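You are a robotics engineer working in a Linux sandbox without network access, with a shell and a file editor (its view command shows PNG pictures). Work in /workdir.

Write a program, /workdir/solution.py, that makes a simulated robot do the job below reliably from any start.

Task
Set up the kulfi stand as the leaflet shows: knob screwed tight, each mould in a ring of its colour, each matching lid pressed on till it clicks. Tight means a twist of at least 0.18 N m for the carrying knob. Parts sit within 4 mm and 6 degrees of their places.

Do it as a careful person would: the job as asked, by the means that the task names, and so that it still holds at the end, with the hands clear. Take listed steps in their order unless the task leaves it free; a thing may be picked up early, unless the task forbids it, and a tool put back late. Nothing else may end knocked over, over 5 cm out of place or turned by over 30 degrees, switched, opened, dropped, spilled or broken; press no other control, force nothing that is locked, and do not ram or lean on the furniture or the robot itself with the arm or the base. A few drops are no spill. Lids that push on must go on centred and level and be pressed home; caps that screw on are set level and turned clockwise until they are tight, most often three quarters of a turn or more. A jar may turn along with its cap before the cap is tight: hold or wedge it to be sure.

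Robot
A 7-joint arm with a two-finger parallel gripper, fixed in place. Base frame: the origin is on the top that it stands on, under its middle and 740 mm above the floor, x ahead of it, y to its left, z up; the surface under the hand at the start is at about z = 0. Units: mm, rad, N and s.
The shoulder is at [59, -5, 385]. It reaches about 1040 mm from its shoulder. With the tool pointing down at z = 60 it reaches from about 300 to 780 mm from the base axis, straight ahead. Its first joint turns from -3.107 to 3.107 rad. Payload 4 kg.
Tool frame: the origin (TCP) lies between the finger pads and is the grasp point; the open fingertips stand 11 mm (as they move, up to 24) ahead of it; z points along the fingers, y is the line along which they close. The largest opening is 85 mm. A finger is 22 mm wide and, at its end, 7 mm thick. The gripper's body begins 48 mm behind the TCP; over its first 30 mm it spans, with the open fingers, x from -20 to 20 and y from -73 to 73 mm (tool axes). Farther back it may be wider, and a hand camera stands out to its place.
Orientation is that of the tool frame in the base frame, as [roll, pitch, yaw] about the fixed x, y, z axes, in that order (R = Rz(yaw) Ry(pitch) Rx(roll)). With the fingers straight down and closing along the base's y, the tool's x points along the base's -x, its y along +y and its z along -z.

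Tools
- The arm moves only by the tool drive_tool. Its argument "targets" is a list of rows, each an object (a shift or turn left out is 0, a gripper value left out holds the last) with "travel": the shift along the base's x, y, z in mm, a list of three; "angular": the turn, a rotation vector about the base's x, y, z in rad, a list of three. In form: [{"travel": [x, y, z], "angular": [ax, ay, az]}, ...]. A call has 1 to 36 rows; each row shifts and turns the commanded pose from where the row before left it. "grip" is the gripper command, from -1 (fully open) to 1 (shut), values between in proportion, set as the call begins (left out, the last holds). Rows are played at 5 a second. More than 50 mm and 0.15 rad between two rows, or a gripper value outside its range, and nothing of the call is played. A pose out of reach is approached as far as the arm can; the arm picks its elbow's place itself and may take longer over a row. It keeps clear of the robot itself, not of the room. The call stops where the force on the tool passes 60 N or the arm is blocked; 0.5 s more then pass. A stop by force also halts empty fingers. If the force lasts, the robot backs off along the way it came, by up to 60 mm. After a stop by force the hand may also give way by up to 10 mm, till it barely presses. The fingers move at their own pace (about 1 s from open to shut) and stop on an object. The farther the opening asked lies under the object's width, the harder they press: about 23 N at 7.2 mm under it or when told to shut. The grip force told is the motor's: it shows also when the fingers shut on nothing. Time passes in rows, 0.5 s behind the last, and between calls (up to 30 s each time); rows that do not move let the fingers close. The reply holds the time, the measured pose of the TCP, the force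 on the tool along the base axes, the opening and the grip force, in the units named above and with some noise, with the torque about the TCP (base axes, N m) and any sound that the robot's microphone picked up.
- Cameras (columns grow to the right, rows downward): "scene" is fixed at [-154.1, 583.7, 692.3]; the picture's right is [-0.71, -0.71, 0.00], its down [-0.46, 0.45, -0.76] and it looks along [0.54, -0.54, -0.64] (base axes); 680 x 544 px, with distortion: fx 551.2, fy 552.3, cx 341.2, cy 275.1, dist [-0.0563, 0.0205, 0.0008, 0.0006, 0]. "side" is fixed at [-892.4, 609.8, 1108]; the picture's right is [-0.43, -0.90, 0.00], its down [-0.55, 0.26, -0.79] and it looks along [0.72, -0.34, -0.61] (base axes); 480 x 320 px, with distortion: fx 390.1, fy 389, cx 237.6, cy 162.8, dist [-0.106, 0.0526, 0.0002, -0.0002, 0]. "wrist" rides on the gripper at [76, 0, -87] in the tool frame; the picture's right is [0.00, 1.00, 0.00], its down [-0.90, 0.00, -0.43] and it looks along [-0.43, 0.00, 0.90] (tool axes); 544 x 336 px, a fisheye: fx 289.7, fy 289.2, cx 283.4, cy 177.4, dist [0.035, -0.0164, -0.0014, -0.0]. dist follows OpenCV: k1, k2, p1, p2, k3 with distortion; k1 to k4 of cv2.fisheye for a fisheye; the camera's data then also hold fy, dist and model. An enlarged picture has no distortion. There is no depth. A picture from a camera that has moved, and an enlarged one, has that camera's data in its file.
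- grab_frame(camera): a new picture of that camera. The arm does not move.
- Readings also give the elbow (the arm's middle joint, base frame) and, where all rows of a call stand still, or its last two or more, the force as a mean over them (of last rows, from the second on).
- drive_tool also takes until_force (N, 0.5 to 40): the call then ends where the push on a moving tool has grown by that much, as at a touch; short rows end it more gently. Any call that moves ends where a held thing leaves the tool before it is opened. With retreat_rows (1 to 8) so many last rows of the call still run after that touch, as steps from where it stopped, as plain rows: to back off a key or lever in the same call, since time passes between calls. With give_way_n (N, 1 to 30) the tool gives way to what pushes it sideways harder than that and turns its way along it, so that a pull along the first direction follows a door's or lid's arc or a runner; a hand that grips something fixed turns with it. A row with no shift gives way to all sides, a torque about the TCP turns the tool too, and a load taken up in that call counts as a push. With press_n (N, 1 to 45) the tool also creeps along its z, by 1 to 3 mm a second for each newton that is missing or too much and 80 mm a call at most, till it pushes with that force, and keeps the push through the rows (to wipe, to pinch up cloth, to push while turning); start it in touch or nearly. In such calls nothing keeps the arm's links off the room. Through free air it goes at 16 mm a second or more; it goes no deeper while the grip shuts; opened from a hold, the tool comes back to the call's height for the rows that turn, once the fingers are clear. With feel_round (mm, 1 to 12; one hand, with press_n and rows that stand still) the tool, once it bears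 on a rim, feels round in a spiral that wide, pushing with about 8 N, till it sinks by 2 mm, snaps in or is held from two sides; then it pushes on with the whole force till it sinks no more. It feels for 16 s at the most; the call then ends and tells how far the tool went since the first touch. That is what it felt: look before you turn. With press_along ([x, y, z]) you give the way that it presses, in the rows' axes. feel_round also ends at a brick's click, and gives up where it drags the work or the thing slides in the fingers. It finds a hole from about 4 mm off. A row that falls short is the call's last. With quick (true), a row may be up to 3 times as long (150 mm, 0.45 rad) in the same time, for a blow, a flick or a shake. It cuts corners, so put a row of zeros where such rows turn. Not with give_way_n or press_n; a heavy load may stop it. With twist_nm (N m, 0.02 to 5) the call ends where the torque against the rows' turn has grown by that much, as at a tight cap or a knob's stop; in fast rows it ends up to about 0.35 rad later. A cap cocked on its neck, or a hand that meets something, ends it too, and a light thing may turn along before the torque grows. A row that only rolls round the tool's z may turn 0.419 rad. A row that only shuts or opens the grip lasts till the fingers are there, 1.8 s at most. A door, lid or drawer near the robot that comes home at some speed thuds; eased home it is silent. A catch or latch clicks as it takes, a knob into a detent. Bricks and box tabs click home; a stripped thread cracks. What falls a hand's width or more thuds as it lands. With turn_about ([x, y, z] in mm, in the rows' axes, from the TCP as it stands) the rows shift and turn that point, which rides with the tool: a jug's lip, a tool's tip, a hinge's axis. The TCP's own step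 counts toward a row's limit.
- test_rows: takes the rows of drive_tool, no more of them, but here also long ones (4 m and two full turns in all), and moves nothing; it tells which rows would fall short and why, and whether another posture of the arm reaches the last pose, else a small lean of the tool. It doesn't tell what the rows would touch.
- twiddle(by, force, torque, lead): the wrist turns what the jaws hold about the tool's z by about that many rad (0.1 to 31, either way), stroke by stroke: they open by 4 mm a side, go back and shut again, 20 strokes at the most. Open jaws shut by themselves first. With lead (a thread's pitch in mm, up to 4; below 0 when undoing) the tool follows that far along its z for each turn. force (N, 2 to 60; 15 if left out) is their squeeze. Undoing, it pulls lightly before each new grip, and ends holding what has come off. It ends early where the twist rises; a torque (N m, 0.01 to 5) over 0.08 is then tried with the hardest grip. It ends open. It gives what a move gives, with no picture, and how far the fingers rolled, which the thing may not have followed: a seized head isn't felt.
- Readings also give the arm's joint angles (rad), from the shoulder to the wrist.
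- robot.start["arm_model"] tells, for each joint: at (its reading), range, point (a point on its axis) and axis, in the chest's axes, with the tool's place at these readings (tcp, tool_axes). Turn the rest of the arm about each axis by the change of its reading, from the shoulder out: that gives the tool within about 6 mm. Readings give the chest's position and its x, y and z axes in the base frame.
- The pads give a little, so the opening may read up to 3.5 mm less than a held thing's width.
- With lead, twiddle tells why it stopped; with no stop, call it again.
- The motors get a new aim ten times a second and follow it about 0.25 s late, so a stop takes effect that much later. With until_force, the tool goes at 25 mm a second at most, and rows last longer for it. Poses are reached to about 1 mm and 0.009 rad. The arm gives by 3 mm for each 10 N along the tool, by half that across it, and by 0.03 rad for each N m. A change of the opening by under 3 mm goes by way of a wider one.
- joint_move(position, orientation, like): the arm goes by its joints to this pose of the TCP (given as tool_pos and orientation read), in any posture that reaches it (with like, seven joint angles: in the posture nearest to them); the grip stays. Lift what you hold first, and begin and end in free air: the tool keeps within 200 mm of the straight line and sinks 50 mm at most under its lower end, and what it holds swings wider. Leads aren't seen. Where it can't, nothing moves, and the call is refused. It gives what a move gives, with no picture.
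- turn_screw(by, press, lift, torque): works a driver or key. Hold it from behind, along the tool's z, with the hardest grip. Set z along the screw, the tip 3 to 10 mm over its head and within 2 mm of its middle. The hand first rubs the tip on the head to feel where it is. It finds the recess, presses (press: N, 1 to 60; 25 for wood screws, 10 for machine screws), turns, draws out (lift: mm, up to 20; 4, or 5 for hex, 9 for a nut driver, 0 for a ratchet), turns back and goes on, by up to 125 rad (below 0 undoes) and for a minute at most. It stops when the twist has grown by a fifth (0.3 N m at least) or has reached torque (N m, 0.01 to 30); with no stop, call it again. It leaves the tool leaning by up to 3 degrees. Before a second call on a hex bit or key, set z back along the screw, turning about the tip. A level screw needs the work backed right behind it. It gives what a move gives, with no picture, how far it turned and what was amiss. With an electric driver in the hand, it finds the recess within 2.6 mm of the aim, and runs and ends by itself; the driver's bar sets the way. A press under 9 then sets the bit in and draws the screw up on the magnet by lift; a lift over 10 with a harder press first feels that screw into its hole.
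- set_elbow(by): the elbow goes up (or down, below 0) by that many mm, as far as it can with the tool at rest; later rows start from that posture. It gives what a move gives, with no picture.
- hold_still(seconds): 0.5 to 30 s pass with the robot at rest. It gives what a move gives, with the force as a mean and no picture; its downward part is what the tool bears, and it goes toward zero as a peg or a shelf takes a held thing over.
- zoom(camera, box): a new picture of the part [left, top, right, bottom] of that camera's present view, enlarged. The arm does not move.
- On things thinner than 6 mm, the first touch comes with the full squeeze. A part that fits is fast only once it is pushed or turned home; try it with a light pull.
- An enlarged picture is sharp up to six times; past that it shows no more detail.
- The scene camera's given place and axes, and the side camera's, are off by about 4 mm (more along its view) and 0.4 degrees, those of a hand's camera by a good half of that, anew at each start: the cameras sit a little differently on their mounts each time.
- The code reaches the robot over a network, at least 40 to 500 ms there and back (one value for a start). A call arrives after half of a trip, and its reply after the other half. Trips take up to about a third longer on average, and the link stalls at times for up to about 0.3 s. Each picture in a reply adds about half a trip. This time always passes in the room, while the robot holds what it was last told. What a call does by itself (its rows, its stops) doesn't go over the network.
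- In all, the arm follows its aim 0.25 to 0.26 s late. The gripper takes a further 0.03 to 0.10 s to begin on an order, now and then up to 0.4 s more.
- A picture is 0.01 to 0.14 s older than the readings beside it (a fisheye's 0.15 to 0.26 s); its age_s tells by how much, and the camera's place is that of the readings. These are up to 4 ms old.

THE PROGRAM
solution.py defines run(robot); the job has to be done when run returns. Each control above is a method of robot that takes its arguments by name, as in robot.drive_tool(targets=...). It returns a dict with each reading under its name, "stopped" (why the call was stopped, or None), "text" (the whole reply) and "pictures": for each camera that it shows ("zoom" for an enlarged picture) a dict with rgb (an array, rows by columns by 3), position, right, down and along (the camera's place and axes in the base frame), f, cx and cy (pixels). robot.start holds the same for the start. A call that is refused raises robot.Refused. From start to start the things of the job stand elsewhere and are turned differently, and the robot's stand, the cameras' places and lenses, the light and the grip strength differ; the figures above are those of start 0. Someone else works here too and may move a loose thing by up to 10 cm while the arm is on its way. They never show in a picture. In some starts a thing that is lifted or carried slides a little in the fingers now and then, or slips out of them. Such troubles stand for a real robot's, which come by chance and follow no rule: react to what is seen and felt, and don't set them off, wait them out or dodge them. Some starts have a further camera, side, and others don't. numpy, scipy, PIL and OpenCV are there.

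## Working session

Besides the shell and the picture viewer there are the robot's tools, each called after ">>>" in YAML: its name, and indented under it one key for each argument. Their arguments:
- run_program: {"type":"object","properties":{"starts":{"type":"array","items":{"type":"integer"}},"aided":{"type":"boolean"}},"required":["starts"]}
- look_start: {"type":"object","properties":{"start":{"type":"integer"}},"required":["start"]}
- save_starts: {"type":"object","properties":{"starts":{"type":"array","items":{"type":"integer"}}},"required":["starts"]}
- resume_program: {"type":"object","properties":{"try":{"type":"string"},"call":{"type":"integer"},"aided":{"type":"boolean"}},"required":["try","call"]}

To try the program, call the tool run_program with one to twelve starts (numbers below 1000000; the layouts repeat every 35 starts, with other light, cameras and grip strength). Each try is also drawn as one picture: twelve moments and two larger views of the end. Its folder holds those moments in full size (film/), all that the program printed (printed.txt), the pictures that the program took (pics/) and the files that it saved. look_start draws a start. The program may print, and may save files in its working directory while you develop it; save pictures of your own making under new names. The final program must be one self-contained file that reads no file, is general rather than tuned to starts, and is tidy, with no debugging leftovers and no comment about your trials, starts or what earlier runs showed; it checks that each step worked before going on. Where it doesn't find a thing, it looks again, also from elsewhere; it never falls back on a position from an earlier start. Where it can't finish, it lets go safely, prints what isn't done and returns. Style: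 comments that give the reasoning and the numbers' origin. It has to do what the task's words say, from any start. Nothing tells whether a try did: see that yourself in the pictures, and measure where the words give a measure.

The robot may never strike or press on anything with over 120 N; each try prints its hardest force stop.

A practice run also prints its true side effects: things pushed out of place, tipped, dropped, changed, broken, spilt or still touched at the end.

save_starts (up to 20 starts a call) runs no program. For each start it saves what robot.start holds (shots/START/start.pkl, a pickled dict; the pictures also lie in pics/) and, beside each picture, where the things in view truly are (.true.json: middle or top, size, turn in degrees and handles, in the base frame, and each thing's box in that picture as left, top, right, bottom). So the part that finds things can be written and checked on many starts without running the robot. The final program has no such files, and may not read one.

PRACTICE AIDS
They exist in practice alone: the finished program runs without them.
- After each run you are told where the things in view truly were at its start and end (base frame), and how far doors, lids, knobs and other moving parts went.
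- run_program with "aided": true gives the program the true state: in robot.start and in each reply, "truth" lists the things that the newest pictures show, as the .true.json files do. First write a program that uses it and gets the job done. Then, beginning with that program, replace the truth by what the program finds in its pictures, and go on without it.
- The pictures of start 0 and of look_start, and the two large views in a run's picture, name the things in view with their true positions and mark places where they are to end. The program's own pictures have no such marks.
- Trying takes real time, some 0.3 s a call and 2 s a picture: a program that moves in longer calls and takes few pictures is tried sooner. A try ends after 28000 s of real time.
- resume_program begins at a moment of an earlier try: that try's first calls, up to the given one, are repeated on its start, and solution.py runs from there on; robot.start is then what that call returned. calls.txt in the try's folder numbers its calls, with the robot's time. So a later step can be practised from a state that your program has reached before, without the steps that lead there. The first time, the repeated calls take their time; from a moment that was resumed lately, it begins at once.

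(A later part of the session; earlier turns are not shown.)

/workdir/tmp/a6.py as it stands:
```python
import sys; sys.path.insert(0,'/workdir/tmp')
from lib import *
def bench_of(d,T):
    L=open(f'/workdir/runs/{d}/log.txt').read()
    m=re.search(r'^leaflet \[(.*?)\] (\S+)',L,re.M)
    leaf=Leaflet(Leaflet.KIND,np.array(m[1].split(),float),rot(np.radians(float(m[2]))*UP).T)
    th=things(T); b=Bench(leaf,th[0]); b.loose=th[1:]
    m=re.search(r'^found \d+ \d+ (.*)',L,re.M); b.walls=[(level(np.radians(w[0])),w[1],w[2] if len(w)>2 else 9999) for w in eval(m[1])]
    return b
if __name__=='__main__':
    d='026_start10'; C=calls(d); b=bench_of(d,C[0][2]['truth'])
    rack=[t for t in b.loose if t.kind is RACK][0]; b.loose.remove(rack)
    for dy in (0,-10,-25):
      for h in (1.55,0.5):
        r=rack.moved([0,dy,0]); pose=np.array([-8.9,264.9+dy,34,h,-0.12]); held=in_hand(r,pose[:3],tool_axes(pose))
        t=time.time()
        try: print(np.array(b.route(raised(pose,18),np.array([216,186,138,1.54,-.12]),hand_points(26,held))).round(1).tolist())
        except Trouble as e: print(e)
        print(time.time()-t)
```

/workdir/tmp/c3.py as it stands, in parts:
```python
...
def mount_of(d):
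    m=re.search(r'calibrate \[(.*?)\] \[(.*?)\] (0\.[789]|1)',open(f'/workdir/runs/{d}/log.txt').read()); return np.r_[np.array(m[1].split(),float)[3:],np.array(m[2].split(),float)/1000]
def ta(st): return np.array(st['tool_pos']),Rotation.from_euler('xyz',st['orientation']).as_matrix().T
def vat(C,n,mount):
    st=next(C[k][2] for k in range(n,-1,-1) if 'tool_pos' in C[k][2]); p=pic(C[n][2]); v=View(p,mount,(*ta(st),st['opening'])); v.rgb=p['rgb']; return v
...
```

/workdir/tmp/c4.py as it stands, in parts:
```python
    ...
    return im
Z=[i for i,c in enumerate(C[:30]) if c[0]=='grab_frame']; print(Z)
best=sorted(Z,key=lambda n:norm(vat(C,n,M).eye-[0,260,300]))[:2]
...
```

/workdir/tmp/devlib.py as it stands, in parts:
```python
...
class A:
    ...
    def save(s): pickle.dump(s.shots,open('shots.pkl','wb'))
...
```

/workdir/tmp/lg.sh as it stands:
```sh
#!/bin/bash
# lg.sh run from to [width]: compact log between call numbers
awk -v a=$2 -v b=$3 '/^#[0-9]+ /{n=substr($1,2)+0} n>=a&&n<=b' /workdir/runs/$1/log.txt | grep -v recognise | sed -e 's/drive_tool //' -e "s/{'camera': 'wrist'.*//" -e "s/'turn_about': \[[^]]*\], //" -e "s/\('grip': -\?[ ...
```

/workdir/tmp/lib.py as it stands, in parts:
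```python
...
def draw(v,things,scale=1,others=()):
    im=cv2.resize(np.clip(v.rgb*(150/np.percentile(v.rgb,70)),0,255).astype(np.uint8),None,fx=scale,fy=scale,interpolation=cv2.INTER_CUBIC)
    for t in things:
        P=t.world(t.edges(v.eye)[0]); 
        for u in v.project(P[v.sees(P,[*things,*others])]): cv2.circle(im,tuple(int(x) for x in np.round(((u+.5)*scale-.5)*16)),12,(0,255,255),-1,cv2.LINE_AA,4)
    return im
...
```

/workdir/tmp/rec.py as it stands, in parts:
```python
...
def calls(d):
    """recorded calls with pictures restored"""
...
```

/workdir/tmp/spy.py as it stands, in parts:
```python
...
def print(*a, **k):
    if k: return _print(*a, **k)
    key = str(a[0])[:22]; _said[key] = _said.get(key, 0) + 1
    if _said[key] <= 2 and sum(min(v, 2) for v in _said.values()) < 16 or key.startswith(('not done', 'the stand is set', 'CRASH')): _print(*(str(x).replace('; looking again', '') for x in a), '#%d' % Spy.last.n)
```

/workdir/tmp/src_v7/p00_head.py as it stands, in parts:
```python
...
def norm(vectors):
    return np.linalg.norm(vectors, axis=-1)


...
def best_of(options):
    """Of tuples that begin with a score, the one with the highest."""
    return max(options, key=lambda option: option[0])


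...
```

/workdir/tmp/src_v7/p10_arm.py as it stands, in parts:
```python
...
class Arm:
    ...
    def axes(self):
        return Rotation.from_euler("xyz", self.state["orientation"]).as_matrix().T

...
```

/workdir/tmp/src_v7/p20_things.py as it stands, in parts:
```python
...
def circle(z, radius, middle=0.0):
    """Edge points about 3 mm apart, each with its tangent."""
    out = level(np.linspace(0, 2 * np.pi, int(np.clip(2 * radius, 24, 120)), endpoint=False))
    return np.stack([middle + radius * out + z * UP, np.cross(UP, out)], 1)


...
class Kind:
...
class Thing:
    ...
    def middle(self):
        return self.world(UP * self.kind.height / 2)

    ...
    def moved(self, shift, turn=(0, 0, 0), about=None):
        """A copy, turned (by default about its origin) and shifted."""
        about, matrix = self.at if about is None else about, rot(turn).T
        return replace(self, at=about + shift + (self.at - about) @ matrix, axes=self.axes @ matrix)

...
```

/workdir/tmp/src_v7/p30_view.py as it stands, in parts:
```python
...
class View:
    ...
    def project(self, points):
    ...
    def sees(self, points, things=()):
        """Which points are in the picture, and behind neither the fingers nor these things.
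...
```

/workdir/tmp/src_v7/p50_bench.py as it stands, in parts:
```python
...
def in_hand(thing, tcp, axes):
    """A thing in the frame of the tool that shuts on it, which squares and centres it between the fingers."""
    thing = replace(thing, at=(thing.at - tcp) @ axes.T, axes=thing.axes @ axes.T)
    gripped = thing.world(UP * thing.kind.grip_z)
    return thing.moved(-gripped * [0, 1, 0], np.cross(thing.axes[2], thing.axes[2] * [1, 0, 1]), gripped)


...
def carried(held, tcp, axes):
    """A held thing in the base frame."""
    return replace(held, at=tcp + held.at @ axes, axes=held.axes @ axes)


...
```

```bash
cd /workdir/tmp; cat > c7.py <<'EOF'
from c3 import *
def box_edges(lo,hi):
    cs=[np.array(c,float) for c in product(*zip(lo,hi))]
    return [(a,b) for i,a in enumerate(cs) for b in cs[:i] if (a!=b).sum()==1]
def show(v,lo,hi,box,sc):
    x0,y0,x1,y1=box; im=v.rgb[y0:y1,x0:x1].astype(float); im=np.clip(255*(im/np.percentile(im,90))**.5,0,255).astype(np.uint8); im=cv2.resize(im,None,fx=sc,fy=sc,interpolation=cv2.INTER_CUBIC)
    P=np.concatenate([np.linspace(a,b,int(norm(a-b)/8)+2) for a,b in box_edges(lo,hi)]); P=P[(P-v.eye)@v.axes[2]>10]
    for u in v.project(P)-[x0,y0]: cv2.circle(im,tuple(int(x) for x in np.round(((u+.5)*sc-.5)*16)),18,(0,255,255),-1,cv2.LINE_AA,4)
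    return im
if __name__=='__main__':
  ims=[]
  for d in ('034_start45','034_start50','034_start43','034_start69'):
    C=calls(d); p=dict(C[0][2]['pictures']['scene']); p['rgb']=cv2.imread(glob.glob(f'/workdir/runs/{d}/pics/000_scene.png')[0])[...,::-1]
    class V: pass
    v=V(); v.rgb=p['rgb']; v.eye=np.array(p['position']); v.axes=np.array([p[k] for k in('right','down','along')]); K=np.array([[p['f'],0,p['cx']],[0,p.get('fy',p['f']),p['cy']],[0,0,1.]])
    v.project=lambda P:cv2.projectPoints((P-v.eye)@v.axes.T,np.zeros(3),np.zeros(3),K,np.array(p['dist'],float))[0][:,0]
    c=v.project(np.array([[60,130,80.]]))[0].astype(int); x0=int(np.clip(c[0]-120,0,680-260)); y0=int(np.clip(c[1]-100,0,544-200))
    ims.append(show(v,PLATE[0]-PLATE[1],PLATE[0]+PLATE[1],(x0,y0,x0+260,y0+200),2.5))
  Image.fromarray(np.vstack([np.hstack(ims[:2]),np.hstack(ims[2:])])).save('v.png')
EOF
python3 c7.py
```

```text
(no output)
```

View /workdir/tmp/v.png

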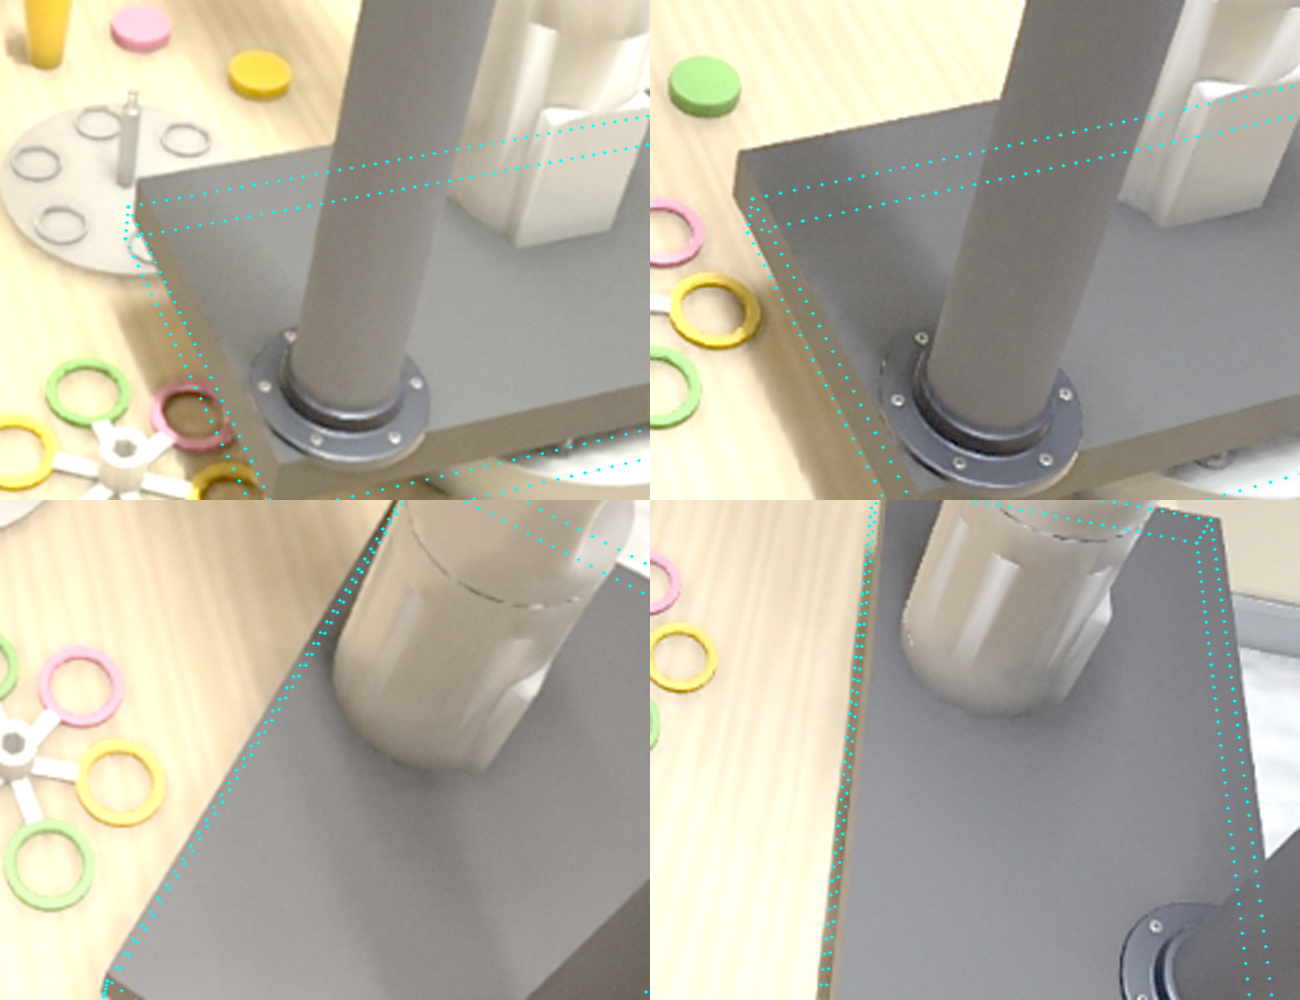

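```bash
cd /workdir/tmp; cat > c8.py <<'EOF'
from c7 import *
class Box:
    kind=None; axes=np.eye(3)
    def __init__(s,lo,hi): s.lo,s.hi=np.array(lo,float),np.array(hi,float); s.middle=np.array([0,0,-1e5])
    def world(s,p): return s.lo+p*(s.hi-s.lo)
    def edges(s,eye,fine=True):
        out=[]
        for a,b in box_edges([0,0,0],[1,1,1]):
            k=np.argmax(a!=b); vis=[(eye[j]>s.hi[j]) if a[j] else (eye[j]<s.lo[j]) for j in range(3) if j!=k]
            if any(vis) and not (a[0]==0==b[0]): P=np.linspace(a,b,int((s.hi-s.lo)[k]/4))[1:-1]; out.append(np.stack([P,0*P+(b-a)],1))
        return np.concatenate(out).transpose(1,0,2)
    def hides(s,p,e): return np.zeros(len(p),bool)
if __name__=='__main__':
  ims=[]
  for d in sys.argv[1:]:
    C=calls(d); M=mount_of(d); Z=[i for i,c in enumerate(C[:75]) if c[0]=='grab_frame']; W=[vat(C,n,M) for n in Z]
    for v in W: v.table=v.clear
    R=[]
    for z0,z1 in ((55,81),(70,100),(80,110),(60,90)):
        build=lambda x:[Box([-100,-151+x[0],z0+x[1]],[120+x[2],215+x[3],z1+x[4]])]
        x,s=fit(W,build,[20]*5,(20,12,8,5,3,2)); R.append((s,build(x)[0]))
    print(d,*['%.2f %s %s |'%(s,b.lo[1:].round(),b.hi.round()) for s,b in R],flush=True); b=best_of(R)[1]
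    for v in sorted(W,key=lambda v:-v.sees(b.world(b.edges(v.eye)[0])).sum()/norm(v.eye-[120,215,90])**2)[:2]: ims.append(show(v,b.lo,b.hi,(0,0,544,336),1.2))
  Image.fromarray(np.vstack([np.hstack(ims[k:k+2]) for k in range(0,min(len(ims),6),2)])).save('v.png')
EOF
timeout 500 python3 c8.py 034_start45 034_start50 031_start0 034_start43 034_start67 034_start48
```

```text
034_start45 0.47 [-172.   61.] [114. 213.  61.] | 0.87 [-150.   68.] [120. 216. 101.] | 0.87 [-150.   68.] [120. 216. 101.] | 0.92 [-130.   68.] [120. 216. 101.] |
034_start50 0.70 [-149.   68.] [121. 217.  68.] | 0.82 [-144.   67.] [120. 216. 101.] | 0.81 [-157.   67.] [120. 216. 101.] | 0.88 [-128.   67.] [120. 216. 100.] |
031_start0 0.64 [-158.   67.] [119. 217.  67.] | 0.72 [-144.   68.] [119. 217. 101.] | 0.72 [-144.   68.] [119. 217. 101.] | 0.72 [-145.   68.] [119. 217. 101.] |
034_start43 0.68 [-151.   68.] [120. 230.  68.] | 0.71 [-150.   68.] [120. 216. 101.] | 0.72 [-148.   68.] [120. 216. 101.] | 0.73 [-152.   68.] [120. 216. 101.] |
034_start67 0.51 [-154.   69.] [121. 216.  69.] | 0.65 [-130.   69.] [121. 216. 102.] | 0.55 [-161.   69.] [121. 216. 102.] | 0.65 [-130.   69.] [121. 216. 102.] |
034_start48 0.62 [-160.   68.] [121. 226.  68.] | 0.64 [-151.   67.] [121. 215. 101.] | 0.67 [-148.   67.] [121. 215. 101.] | 0.66 [-156.   67.] [121. 215. 101.] |
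```

View /workdir/tmp/v.png

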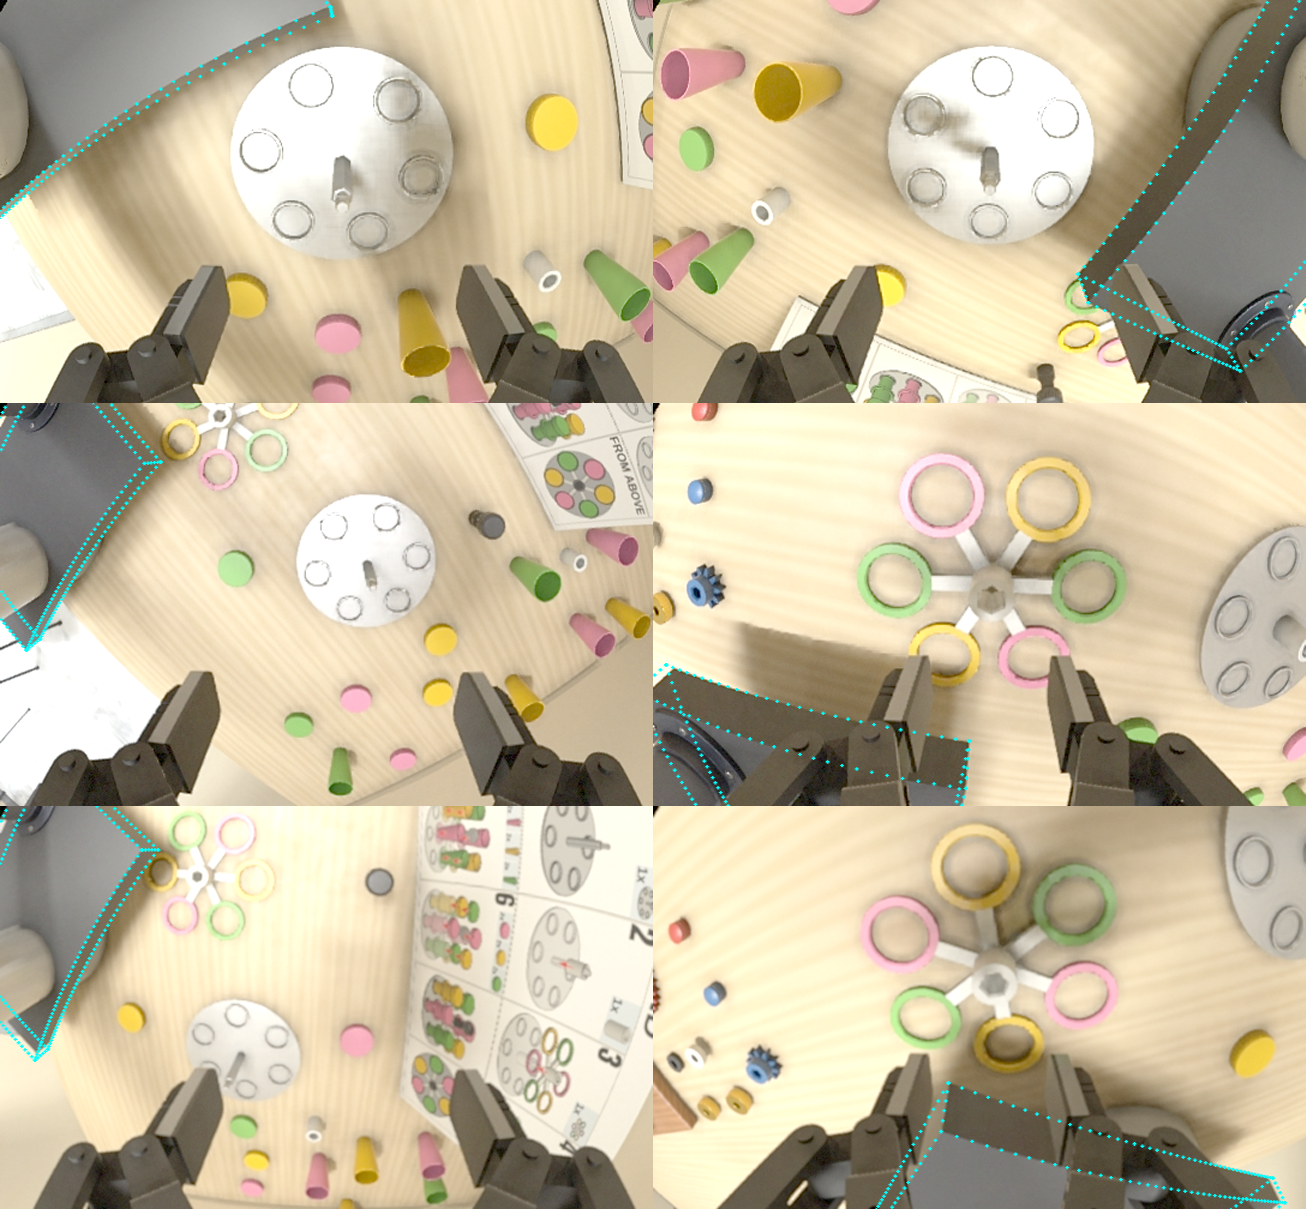

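```bash
cd /workdir/tmp; cat > c9.py <<'EOF'
from c7 import *
# fits the mast, its flange, the foot and the column
def cyl(z0,z1,r): return Kind('x',1,((0,r),(z1-z0,r)),[],[],r)
def overlay(v,P,sc=1.2):
    im=v.rgb.astype(float); im=np.clip(255*(im/np.percentile(im,90))**.5,0,255).astype(np.uint8); im=cv2.resize(im,None,fx=sc,fy=sc,interpolation=cv2.INTER_CUBIC); P=P[(P-v.eye)@v.axes[2]>10]
    for u in v.project(P): cv2.circle(im,tuple(int(x) for x in np.round(((u+.5)*sc-.5)*16)),16,(0,255,255),-1,cv2.LINE_AA,4)
    return im
ims=[]
for d,tg in (('034_start45',[-40,160,150]),('034_start67',[-40,160,150]),('034_start69',[0,0,50])):
    C=calls(d); M=mount_of(d); Z=[i for i,c in enumerate(C[:75]) if c[0]=='grab_frame']; W=[vat(C,n,M) for n in Z]
    W=sorted(W,key=lambda v:norm((v.project(np.array([tg],float))[0]-v.c)/[1.7,1]))[:2]
    for v in W:
        P=[np.linspace(a,b,int(norm(a-b)/8)+2) for a,b in box_edges([-100,-135,68],[120,217,101])]
        for f,r,h in (((0,0,0),135,68),((60,0,101),60,350),((-40,160,101),40,800)):
            t=Thing(cyl(0,h,r),np.array(f,float)); t.kind.face.extend([circle(0,r),circle(h,r)]); P.append(t.world(t.edges(v.eye)[0]))
        ims.append(overlay(v,np.concatenate(P)))
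Image.fromarray(np.vstack([np.hstack(ims[k:k+2]) for k in (0,2,4)])).save('v.png')
EOF
python3 c9.py
```

```text
(no output)
```

View /workdir/tmp/v.png

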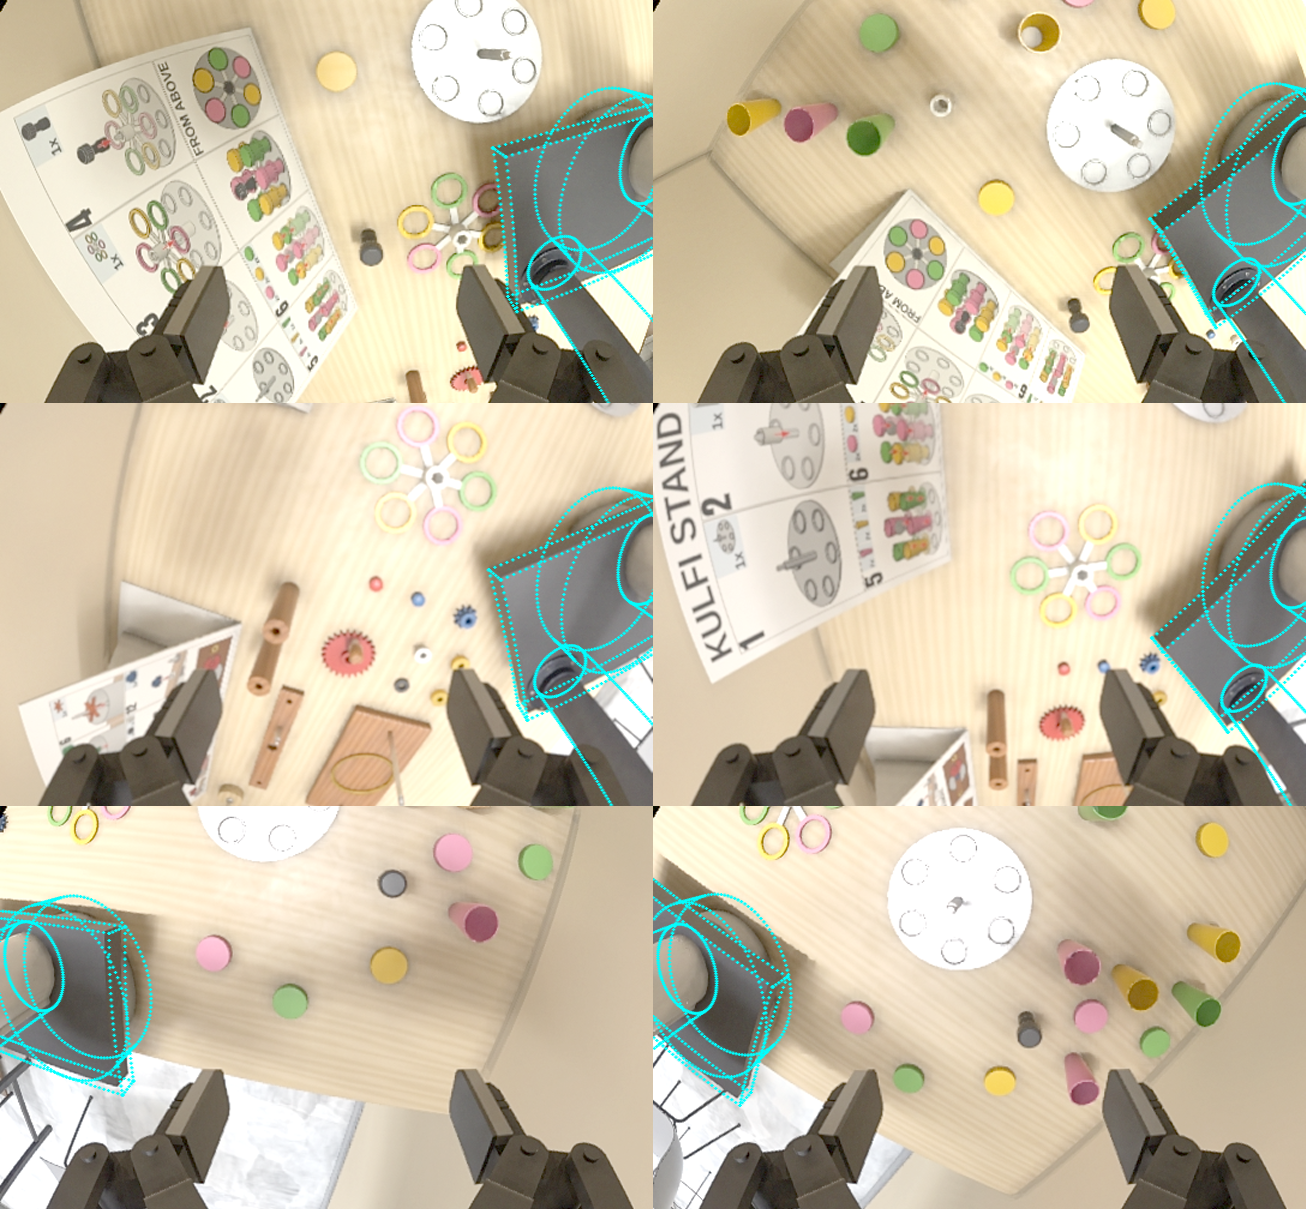

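>>> resume_program:
  try: "034_start50"
  call: 56
  aided: true

```text
start 50: the program ran to its end; ended at 111 s after 13 calls; force stops 0; side effects: kf rack is still touched; picture: runs/036_start50/film.png
truly, at the start (base frame, mm): kulfi stand middle [363.0, 302.0, 44.0], turned 2.0 degrees; spacer tube middle [521.0, 536.0, 18.0], turned -82.0 degrees; ring rack middle [120.0, 287.0, 15.0], turned 9.0 degrees; kulfi mould middle [601.0, 72.0, 40.0], turned -9.0 degrees; kulfi mould middle [656.0, 374.0, 40.0], turned 11.0 degrees; kulfi mould middle [629.0, 511.0, 40.0], turned 47.0 degrees; kulfi mould middle [487.0, 464.0, 40.0], turned -39.0 degrees; kulfi mould middle [651.0, 582.0, 40.0], turned 116.0 degrees; kulfi mould middle [521.0, 589.0, 40.0], turned 79.0 degrees; carrying knob middle [398.0, 446.0, 29.0], turned 70.0 degrees; mould lid middle [264.0, 172.0, 7.0], turned 176.0 degrees; mould lid middle [588.0, 269.0, 7.0], turned -124.0 degrees; mould lid middle [682.0, 147.0, 7.0], turned 166.0 degrees; mould lid middle [506.0, 63.0, 7.0], turned 115.0 degrees; mould lid middle [511.0, 319.0, 7.0], turned -22.0 degrees; mould lid middle [518.0, 167.0, 7.0], turned 102.0 degrees
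truly, at the end (base frame, mm): kulfi stand middle [363.0, 302.0, 44.0], turned 2.0 degrees; spacer tube middle [363.0, 301.0, 25.0], turned -79.0 degrees; ring rack middle [279.0, 311.0, 87.0], turned 7.0 degrees; kulfi mould middle [601.0, 72.0, 40.0], turned -9.0 degrees; kulfi mould middle [656.0, 374.0, 40.0], turned 11.0 degrees; kulfi mould middle [629.0, 511.0, 40.0], turned 47.0 degrees; kulfi mould middle [487.0, 464.0, 40.0], turned -39.0 degrees; kulfi mould middle [651.0, 582.0, 40.0], turned 116.0 degrees; kulfi mould middle [521.0, 589.0, 40.0], turned 79.0 degrees; carrying knob middle [398.0, 446.0, 29.0], turned 70.0 degrees; mould lid middle [264.0, 172.0, 7.0], turned 176.0 degrees; mould lid middle [588.0, 269.0, 7.0], turned -124.0 degrees; mould lid middle [682.0, 147.0, 7.0], turned 166.0 degrees; mould lid middle [506.0, 63.0, 7.0], turned 115.0 degrees; mould lid middle [511.0, 319.0, 7.0], turned -22.0 degrees; mould lid middle [518.0, 167.0, 7.0], turned 102.0 degrees
[139.5, 321.4, 65.4] [0.1, -0.1, -0.8] [-0.02, 0.01, 0.02] 
[138.6, 322.0, 91.0] [-0.2, 0.9, -0.7] [0.0, -0.01, 0.0] 
[138.4, 322.4, 103.8] [0.6, -0.7, -0.9] [-0.01, 0.01, -0.01] 
[160.2, 320.9, 107.5] [0.8, -0.3, -0.7] [-0.01, 0.01, 0.0] 
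[205.5, 317.3, 118.3] [0.1, 0.2, -0.2] [0.0, 0.01, -0.03] 
[249.2, 313.3, 127.4] [-0.5, 0.2, -0.5] [0.03, -0.01, 0.0] 
[277.8, 311.6, 132.4] [-1.5, 0.6, -0.6] [0.08, 0.12, 0.05] stopped in row 1: the force on
[278.2, 311.6, 132.9] [-0.7, 0.1, -0.5] [0.05, 0.06, 0.05] stopped in row 1: the force on
[278.2, 311.5, 132.4] [-0.9, -0.1, -1.0] [0.03, 0.09, 0.03] stopped in row 1: the force on
[278.3, 311.7, 122.0] [-1.1, 0.6, 0.0] [0.0, 0.02, 0.02] 
[278.3, 311.7, 122.0] [-0.2, 0.6, -0.4] [0.01, 0.01, -0.01] 
[278.3, 311.7, 122.1] [-0.3, 0.4, -0.5] [0.02, 0.0, 0.04] 
[([279.0, 311.0, 87.0], 2)]
```

```bash
cd /workdir; sh tmp/lg.sh 034_start57 66 90 170 | grep -v "seen\|stand \["; echo ======; sh tmp/lg.sh 034_start57 336 342 170| grep -v "stand \["; echo =====; sh tmp/lg.sh 034_start41 62 72 170 | grep -v "stand \["
```

```text
#66 {n: 3, d: [0.0, 0.0, 18.0]} t 117.7 [667.7, -270.6, 78.9] F [0.1, -0.3, 0.2] Mz 0.02 w 30.0  
place black knob [501.49 -84.44  80.  ] merit 27.4 [501.48 -84.44 140.6   -0.45   0.     0.  ]
#67 {n: 11, d: [-166.2, 186.2, 85.7]} t 120.8 [500.9, -84.7, 164.7] F [-0.5, -0.2, -0.8] Mz 0.0 w 30.0  
#68 zoom 
   held black knob moved [ 1.12 -0.13 -3.58] axis [ 0.03 -0.    0.  ] 0.92 err [1.8, -0.3, 3.2]
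#69 {until_force: 6, n: 4, d: [-2.1, 1.3, -17.7]} t 123.7 [499.5, -82.9, 147.1] F [0.5, -0.4, -0.1] Mz 0.0 w 30.0  
#70 {n: 1, d: [-0.4, -0.3, -0.1]} t 124.5 [498.6, -83.5, 147.0] F [-0.3, -0.3, 0.1] Mz 0.01 w 30.0  
#71 {until_force: 4, n: 1, d: [0.0, 0.0, -16.0]} t 125.8 [500.9, -84.4, 141.0] F [4.7, -2.7, -2.4] Mz -0.02 w 29.7 stopped in row 1: the force on the tool changed by as m
   feel at 4.0
#72 {press_n: 10, feel_round: 4, press_along: [0, 0, -1], n: 3, } t 143.1 [500.7, -88.2, 141.0] F [-8.4, 6.0, 7.8] Mz -0.03 w 29.7  {the tool went since the first touch: 
   inserted 4.0 
TROUBLE the black knob did not go home
#73 {until_force: 10, n: 2, d: [0.0, 0.0, 39.0]} t 144.3 [503.6, -89.6, 147.1] F [0.4, -1.0, 7.3] Mz 0.02 w 29.7 stopped in row 1: the force on the tool changed by as muc
place black knob [501.4  -84.49  80.  ] merit 26.2 [499.41 -86.43 136.96   0.73   0.03   0.  ]
#74 {n: 13, d: [-4.2, 3.2, 13.9]} t 147.7 [500.3, -88.6, 153.0] F [-0.5, 0.0, -0.6] Mz -0.01 w 29.7  
#75 zoom 
   held black knob moved [ 1.49 -0.45  0.03] axis [-0.03  0.   -0.  ] 0.93 err [1.5, 2.8, 2.5]
#76 grab_frame 
#77 {until_force: 6, n: 4, d: [-1.1, -3.5, -6.0]} t 150.5 [499.8, -91.6, 147.4] F [0.1, 1.1, 1.5] Mz 0.0 w 29.7  
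#78 {n: 1, d: [-0.3, -0.5, -0.3]} t 151.4 [499.3, -92.5, 147.4] F [-0.8, 0.2, 0.4] Mz 0.01 w 29.7  
#79 {until_force: 4, n: 1, d: [0.0, 0.0, -16.4]} t 152.5 [499.2, -92.5, 147.4] F [-1.1, -0.6, 0.2] Mz 0.03 w 29.7 stopped in row 1: the force on the tool changed by as mu
   feel at 10.4
#80 {press_n: 10, feel_round: 4, press_along: [0, 0, -1], n: 3, } t 159.6 [501.2, -91.0, 140.3] F [-0.4, -0.8, 0.6] Mz -0.04 w 29.7 stopped in row 3: it sank and bears ag
   inserted 3.3 
TROUBLE the black knob did not go home
#81 {until_force: 10, n: 2, d: [0.0, 0.0, 39.7]} t 160.8 [503.6, -90.5, 146.3] F [0.7, 0.7, 8.2] Mz -0.01 w 29.7 stopped in row 1: the force on the tool changed by as muc
place black knob [500.9  -89.86  80.  ] merit 26.5 [502.33 -92.31 137.04   1.89   0.     0.  ]
#82 {n: 14, d: [-1.3, -1.8, 14.7]} t 164.3 [500.2, -92.3, 155.5] F [0.2, 0.6, 0.0] Mz 0.02 w 29.7  
#83 zoom 
   held black knob moved [-1.68  0.11 -0.02] axis [0.02 0.   0.  ] 0.90 err [-0.9, 1.9, 2.0]
#84 {until_force: 6, n: 4, d: [-1.4, 0.5, -8.5]} t 166.9 [498.3, -92.3, 147.0] F [1.0, -0.5, 0.2] Mz -0.01 w 29.7  
#85 {n: 1, d: [0.3, 0.2, -0.0]} t 167.8 [498.4, -92.3, 147.1] F [-1.0, -0.9, -0.4] Mz 0.01 w 29.7  
#86 {until_force: 4, n: 1, d: [0.0, 0.0, -16.1]} t 169.1 [498.3, -90.8, 139.5] F [-1.9, 2.2, 0.7] Mz -0.02 w 29.7 stopped in row 1: the force on the tool changed by as mu
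   inserted 2.5 
#87 {twist_nm: 0.12, n: 12, d: [0.0, 0.0, -0.7]} t 172.7 [497.8, -89.2, 138.6] F [-0.6, -2.9, 0.7] Mz 0.0 w 29.7  
   turned 0.57 ([-0.3, -0.9, 0.5], {centre: [498.0, -89.0, 108.0], yaw: -58.0, tilt: 0, foot_top_z: [80.0, 137.0]})
#88 {grip: 0.10, n: 1, } t 173.9 [498.0, -87.7, 137.5] F [-0.6, -1.1, 0.0] Mz 0.02 w 37.8  
#89 {n: 3, d: [-0.2, -3.7, 4.8]} t 175.2 [497.8, -91.4, 143.2] F [0.6, -0.2, 0.9] Mz 0.0 w 37.8  
#90 {n: 10, } t 178.2 [497.5, -91.0, 143.1] F [0.0, -0.7, 0.0] Mz 0.03 w 37.8  
======
#336 {grip: -0.50, n: 1, } t 618.1 [461.1, -40.9, 164.1] F [0.5, -1.0, 0.5] Mz -0.01 w 63.7  
pick pink lid [ 493.82 -393.85    0.  ] merit 23.0 [ 493.82 -393.85   24.47    1.62    0.      0.  ]
#337 {n: 13, d: [32.7, -353.0, -39.1]} t 621.7 [493.3, -393.6, 125.8] F [0.0, -0.5, 0.4] Mz 0.0 w 63.7  
#338 grab_frame 
   seen pink lid [ 685.94 -348.4     0.  ] shift 0.1 err [-1.1, 0.6, -0.5]
   seen pink lid [ 493.75 -393.36    0.  ] shift 0.5 err [-0.3, 0.6, -0.5]
#339 {until_force: 6, n: 5, d: [0.4, 0.2, -86.3]} t 626.4 [492.8, -393.6, 39.3] F [-0.8, -0.1, 0.5] Mz 0.03 w 63.7  
#340 {until_force: 6, n: 1, d: [0.9, 0.2, -14.8]} t 627.7 [494.0, -393.0, 23.7] F [-0.3, -0.1, 0.4] Mz 0.0 w 63.7  
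#341 {grip: 1.0, n: 1, } t 629.3 [494.2, -393.0, 24.8] F [0.5, 0.4, 0.1] Mz 0.0 w 0.1  
TROUBLE the pink lid is not between the fingers
#342 {grip: 0.80, n: 1, } t 630.3 [494.2, -393.0, 24.7] F [-0.7, 0.3, 0.2] Mz 0.0 w 7.9  
=====
#62 {n: 7, d: [112.2, 131.9, -38.7]} t 109.5 [504.4, 36.5, 125.4] F [0.4, 0.5, 0.3] Mz 0.0 w 48.1  
#63 grab_frame 
   seen black knob [503.75  33.94   0.  ] shift 0.3 err [-0.3, 0.9, -0.5]
   seen pink mould [680.52 -46.12   0.  ] shift 0.7 err [0.5, -0.1, 0.0]
#64 {until_force: 6, n: 4, d: [-0.7, -2.6, -39.0]} t 112.4 [504.3, 31.4, 85.7] F [-0.1, 0.3, -0.9] Mz 0.0 w 48.1  
#65 {n: 1, d: [-0.4, 1.8, 0.5]} t 113.3 [503.6, 33.7, 86.8] F [-0.3, -0.1, 0.2] Mz 0.0 w 48.1  
#66 {until_force: 6, n: 2, d: [0.1, 0.2, -26.1]} t 115.0 [503.5, 33.5, 60.7] F [-0.1, -0.5, -0.4] Mz 0.02 w 48.1  
#67 {grip: 1.0, n: 1, } t 116.4 [503.8, 33.6, 60.9] F [0.6, 0.3, -0.3] Mz 0.0 w 0.0  
TROUBLE the black knob is not between the fingers
#68 {grip: 0.81, n: 1, } t 117.5 [503.8, 33.6, 60.9] F [0.5, -0.4, 0.5] Mz -0.02 w 8.0  
#69 {until_force: 10, n: 4, d: [0.0, 0.0, 100.0]} t 122.1 [504.3, 34.9, 161.9] F [-1.0, -0.9, -0.3] Mz -0.01 w 8.0  
#70 {grip: -0.12, n: 1, } t 123.5 [504.3, 34.7, 162.0] F [0.9, -0.6, -0.1] Mz 0.0 w 48.0  
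pick black knob [503.75  33.94   0.  ] merit 26.6 [503.75  33.94  60.71   0.21   0.     0.  ]
#71 {n: 12, d: [-0.6, -0.8, -37.0]} t 126.7 [503.0, 34.0, 123.6] F [-0.2, -0.1, 0.0] Mz 0.01 w 48.0  
#72 grab_frame 
   seen yellow mould [618.7  -82.43   0.  ] shift 0.8 err [0.7, 0.6, 0.0]
   by edges [-2.98  0.33  0.  ] 0.08421052631578947
TROUBLE the black knob is not where it was
```

```bash
cd /workdir/tmp; cat > c10.py <<'EOF'
from c3 import *
d='034_start57'; C=calls(d); M=mount_of(d)
for n in (72,73): print(n,{k:v for k,v in C[n][2].items() if k not in('truth','pictures','text','joint angles','elbow','chest position','chest axes','time') and 'joints' not in k})
for n in (68,75,76,83): print(n,[(t['name'][:8],t['centre'],t['tilt']) for t in C[n][2]['truth'] if t['name'] in('carrying knob','kulfi stand')],vat(C,n,M).hand[0])
g=max(n for n in range(68) if C[n][1].get('grip')==1.0)
v=vat(C,68,M); t=[t for t in C[68][2]['truth'] if t['name']=='carrying knob'][0]
k0=Thing(KNOB,np.array([667.,-271,0])); th=carried(in_hand(k0,*ta(C[g][2])),*v.hand[:2]); print('believed',th.middle,'true',t['centre'])
pivot,axes=th.world(UP*47),v.hand[1]; R=[]
for slid in (0,3,-4):
  for reaches in ((3,1.5,1,.7),(6,3,1.5,1,.7)):
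    build=lambda x:[th.moved(x[:3]-slid*UP,x[3:]@axes,pivot)]
    x,s=fit([v],build,[reaches[0]/1.5]*2+[.15+.7*(slid!=0),.015,.08,.08],reaches); print(slid,reaches[0],x,'%.2f'%s); R.append(build(x)[0])
c=v.project(th.middle[None])[0].astype(int)
Image.fromarray(np.hstack([draw(v,[r],2)[max(0,2*c[1]-220):2*c[1]+220,2*c[0]-160:2*c[0]+160] for r in (R[0],R[1],R[4])])).save('v.png')
EOF
python3 c10.py; cd ..; for a in "031_start0 298 306" "034_start41 320 328" "034_start69 238 249"; do echo $a; sh tmp/lg.sh $a 120 | grep -E "held|inserted|TROUBLE|^pick|grip: 1.0"; done
```

```text
72 {'stopped': None, 'tool_pos': [500.7, -88.2, 141.0], 'orientation': [-3.141, -0.017, -0.438], 'force': [-8.4, 6.0, 7.8], 'mean force': [0.36, -1.03, 7.9], 'wrist_torque': [-0.01, 0.12, -0.03], 'opening': 29.7, 'finger_force': 33.6, 'the tool went since the first touch': [-0.3, -3.7, 0.1]}
73 {'stopped': "stopped in row 1: the force on the tool changed by as much as was asked; the commanded pose now lies on the row's line, as far along as the tool got", 'tool_pos': [503.6, -89.6, 147.1], 'orientation': [-3.14, -0.042, -0.438], 'force': [0.4, -1.0, 7.3], 'wrist_torque': [-0.06, -0.03, 0.02], 'opening': 29.7, 'finger_force': 34.4, 'stopped in row 1': "the force on the tool changed by as much as was asked; the commanded pose now lies on the row's line, as far along as the tool got"}
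68 [('kulfi st', [502.0, -85.0, 44.0], 0), ('carrying', [501.0, -85.0, 133.0], 0)] [500.9 -84.7 164.7]
75 [('kulfi st', [501.0, -91.0, 44.0], 0), ('carrying', [501.0, -89.0, 122.0], 1)] [500.3 -88.6 153. ]
76 [('kulfi st', [501.0, -91.0, 44.0], 0), ('carrying', [501.0, -89.0, 122.0], 1)] [500.3 -88.6 153. ]
83 [('kulfi st', [498.0, -91.0, 44.0], 0), ('carrying', [500.0, -93.0, 125.0], 1)] [500.2 -92.3 155.5]
believed [500.71 -84.55 132.6 ] true [501.0, -85.0, 133.0]
0 3 [ 0.11  0.3   0.02 -0.01  0.   -0.  ] 0.74
0 6 [-0.29  0.65  0.02 -0.   -0.02 -0.  ] 0.74
3 3 [-2.09  1.5   0.85  0.   -0.06  0.  ] 0.76
3 6 [-2.19  1.61  0.68  0.   -0.06  0.  ] 0.74
-4 3 [ 1.87 -0.61 -1.05 -0.   -0.02 -0.  ] 0.86
-4 6 [ 2.52 -0.93 -0.49 -0.   -0.03 -0.  ] 0.93
031_start0 298 306
pick yellow lid [ 516.2  -103.21    0.  ] merit 22.1 [ 516.92 -101.25   25.43    1.22   -0.12    0.  ]
#303 {grip: 1.0, n: 1, } t 549.3 [517.9, -101.3, 25.7] F [0.3, -0.6, -0.2] Mz 0.02 w 45.7  
   held yellow lid moved [-0.95 -0.94 -7.02] axis [ 0.03  0.   -0.  ] 1.00 err [-0.3, 0.8, 0.8]
034_start41 320 328
#325 {grip: 1.0, n: 1, } t 614.0 [534.6, -215.8, 25.3] F [-0.5, 0.4, 1.8] Mz 0.01 w 45.6  
   held pink lid moved [ 0.91 -0.33 -6.75] axis [-0.03 -0.    0.  ] 1.00 err [0.5, -1.1, 0.7]
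034_start69 238 249
pick pink mould [ 201.74 -517.14    0.  ] merit 27.4 [ 201.74 -517.14   84.64   -2.09    0.      0.  ]
#246 {grip: 1.0, n: 1, } t 435.5 [201.0, -517.0, 83.7] F [0.2, 0.2, 1.0] Mz -0.02 w 38.8  
   held pink mould moved [ 0.25 -0.55 -6.24] axis [-0.01  0.    0.  ] 0.95 err [0.0, 0.3, 1.1]
```

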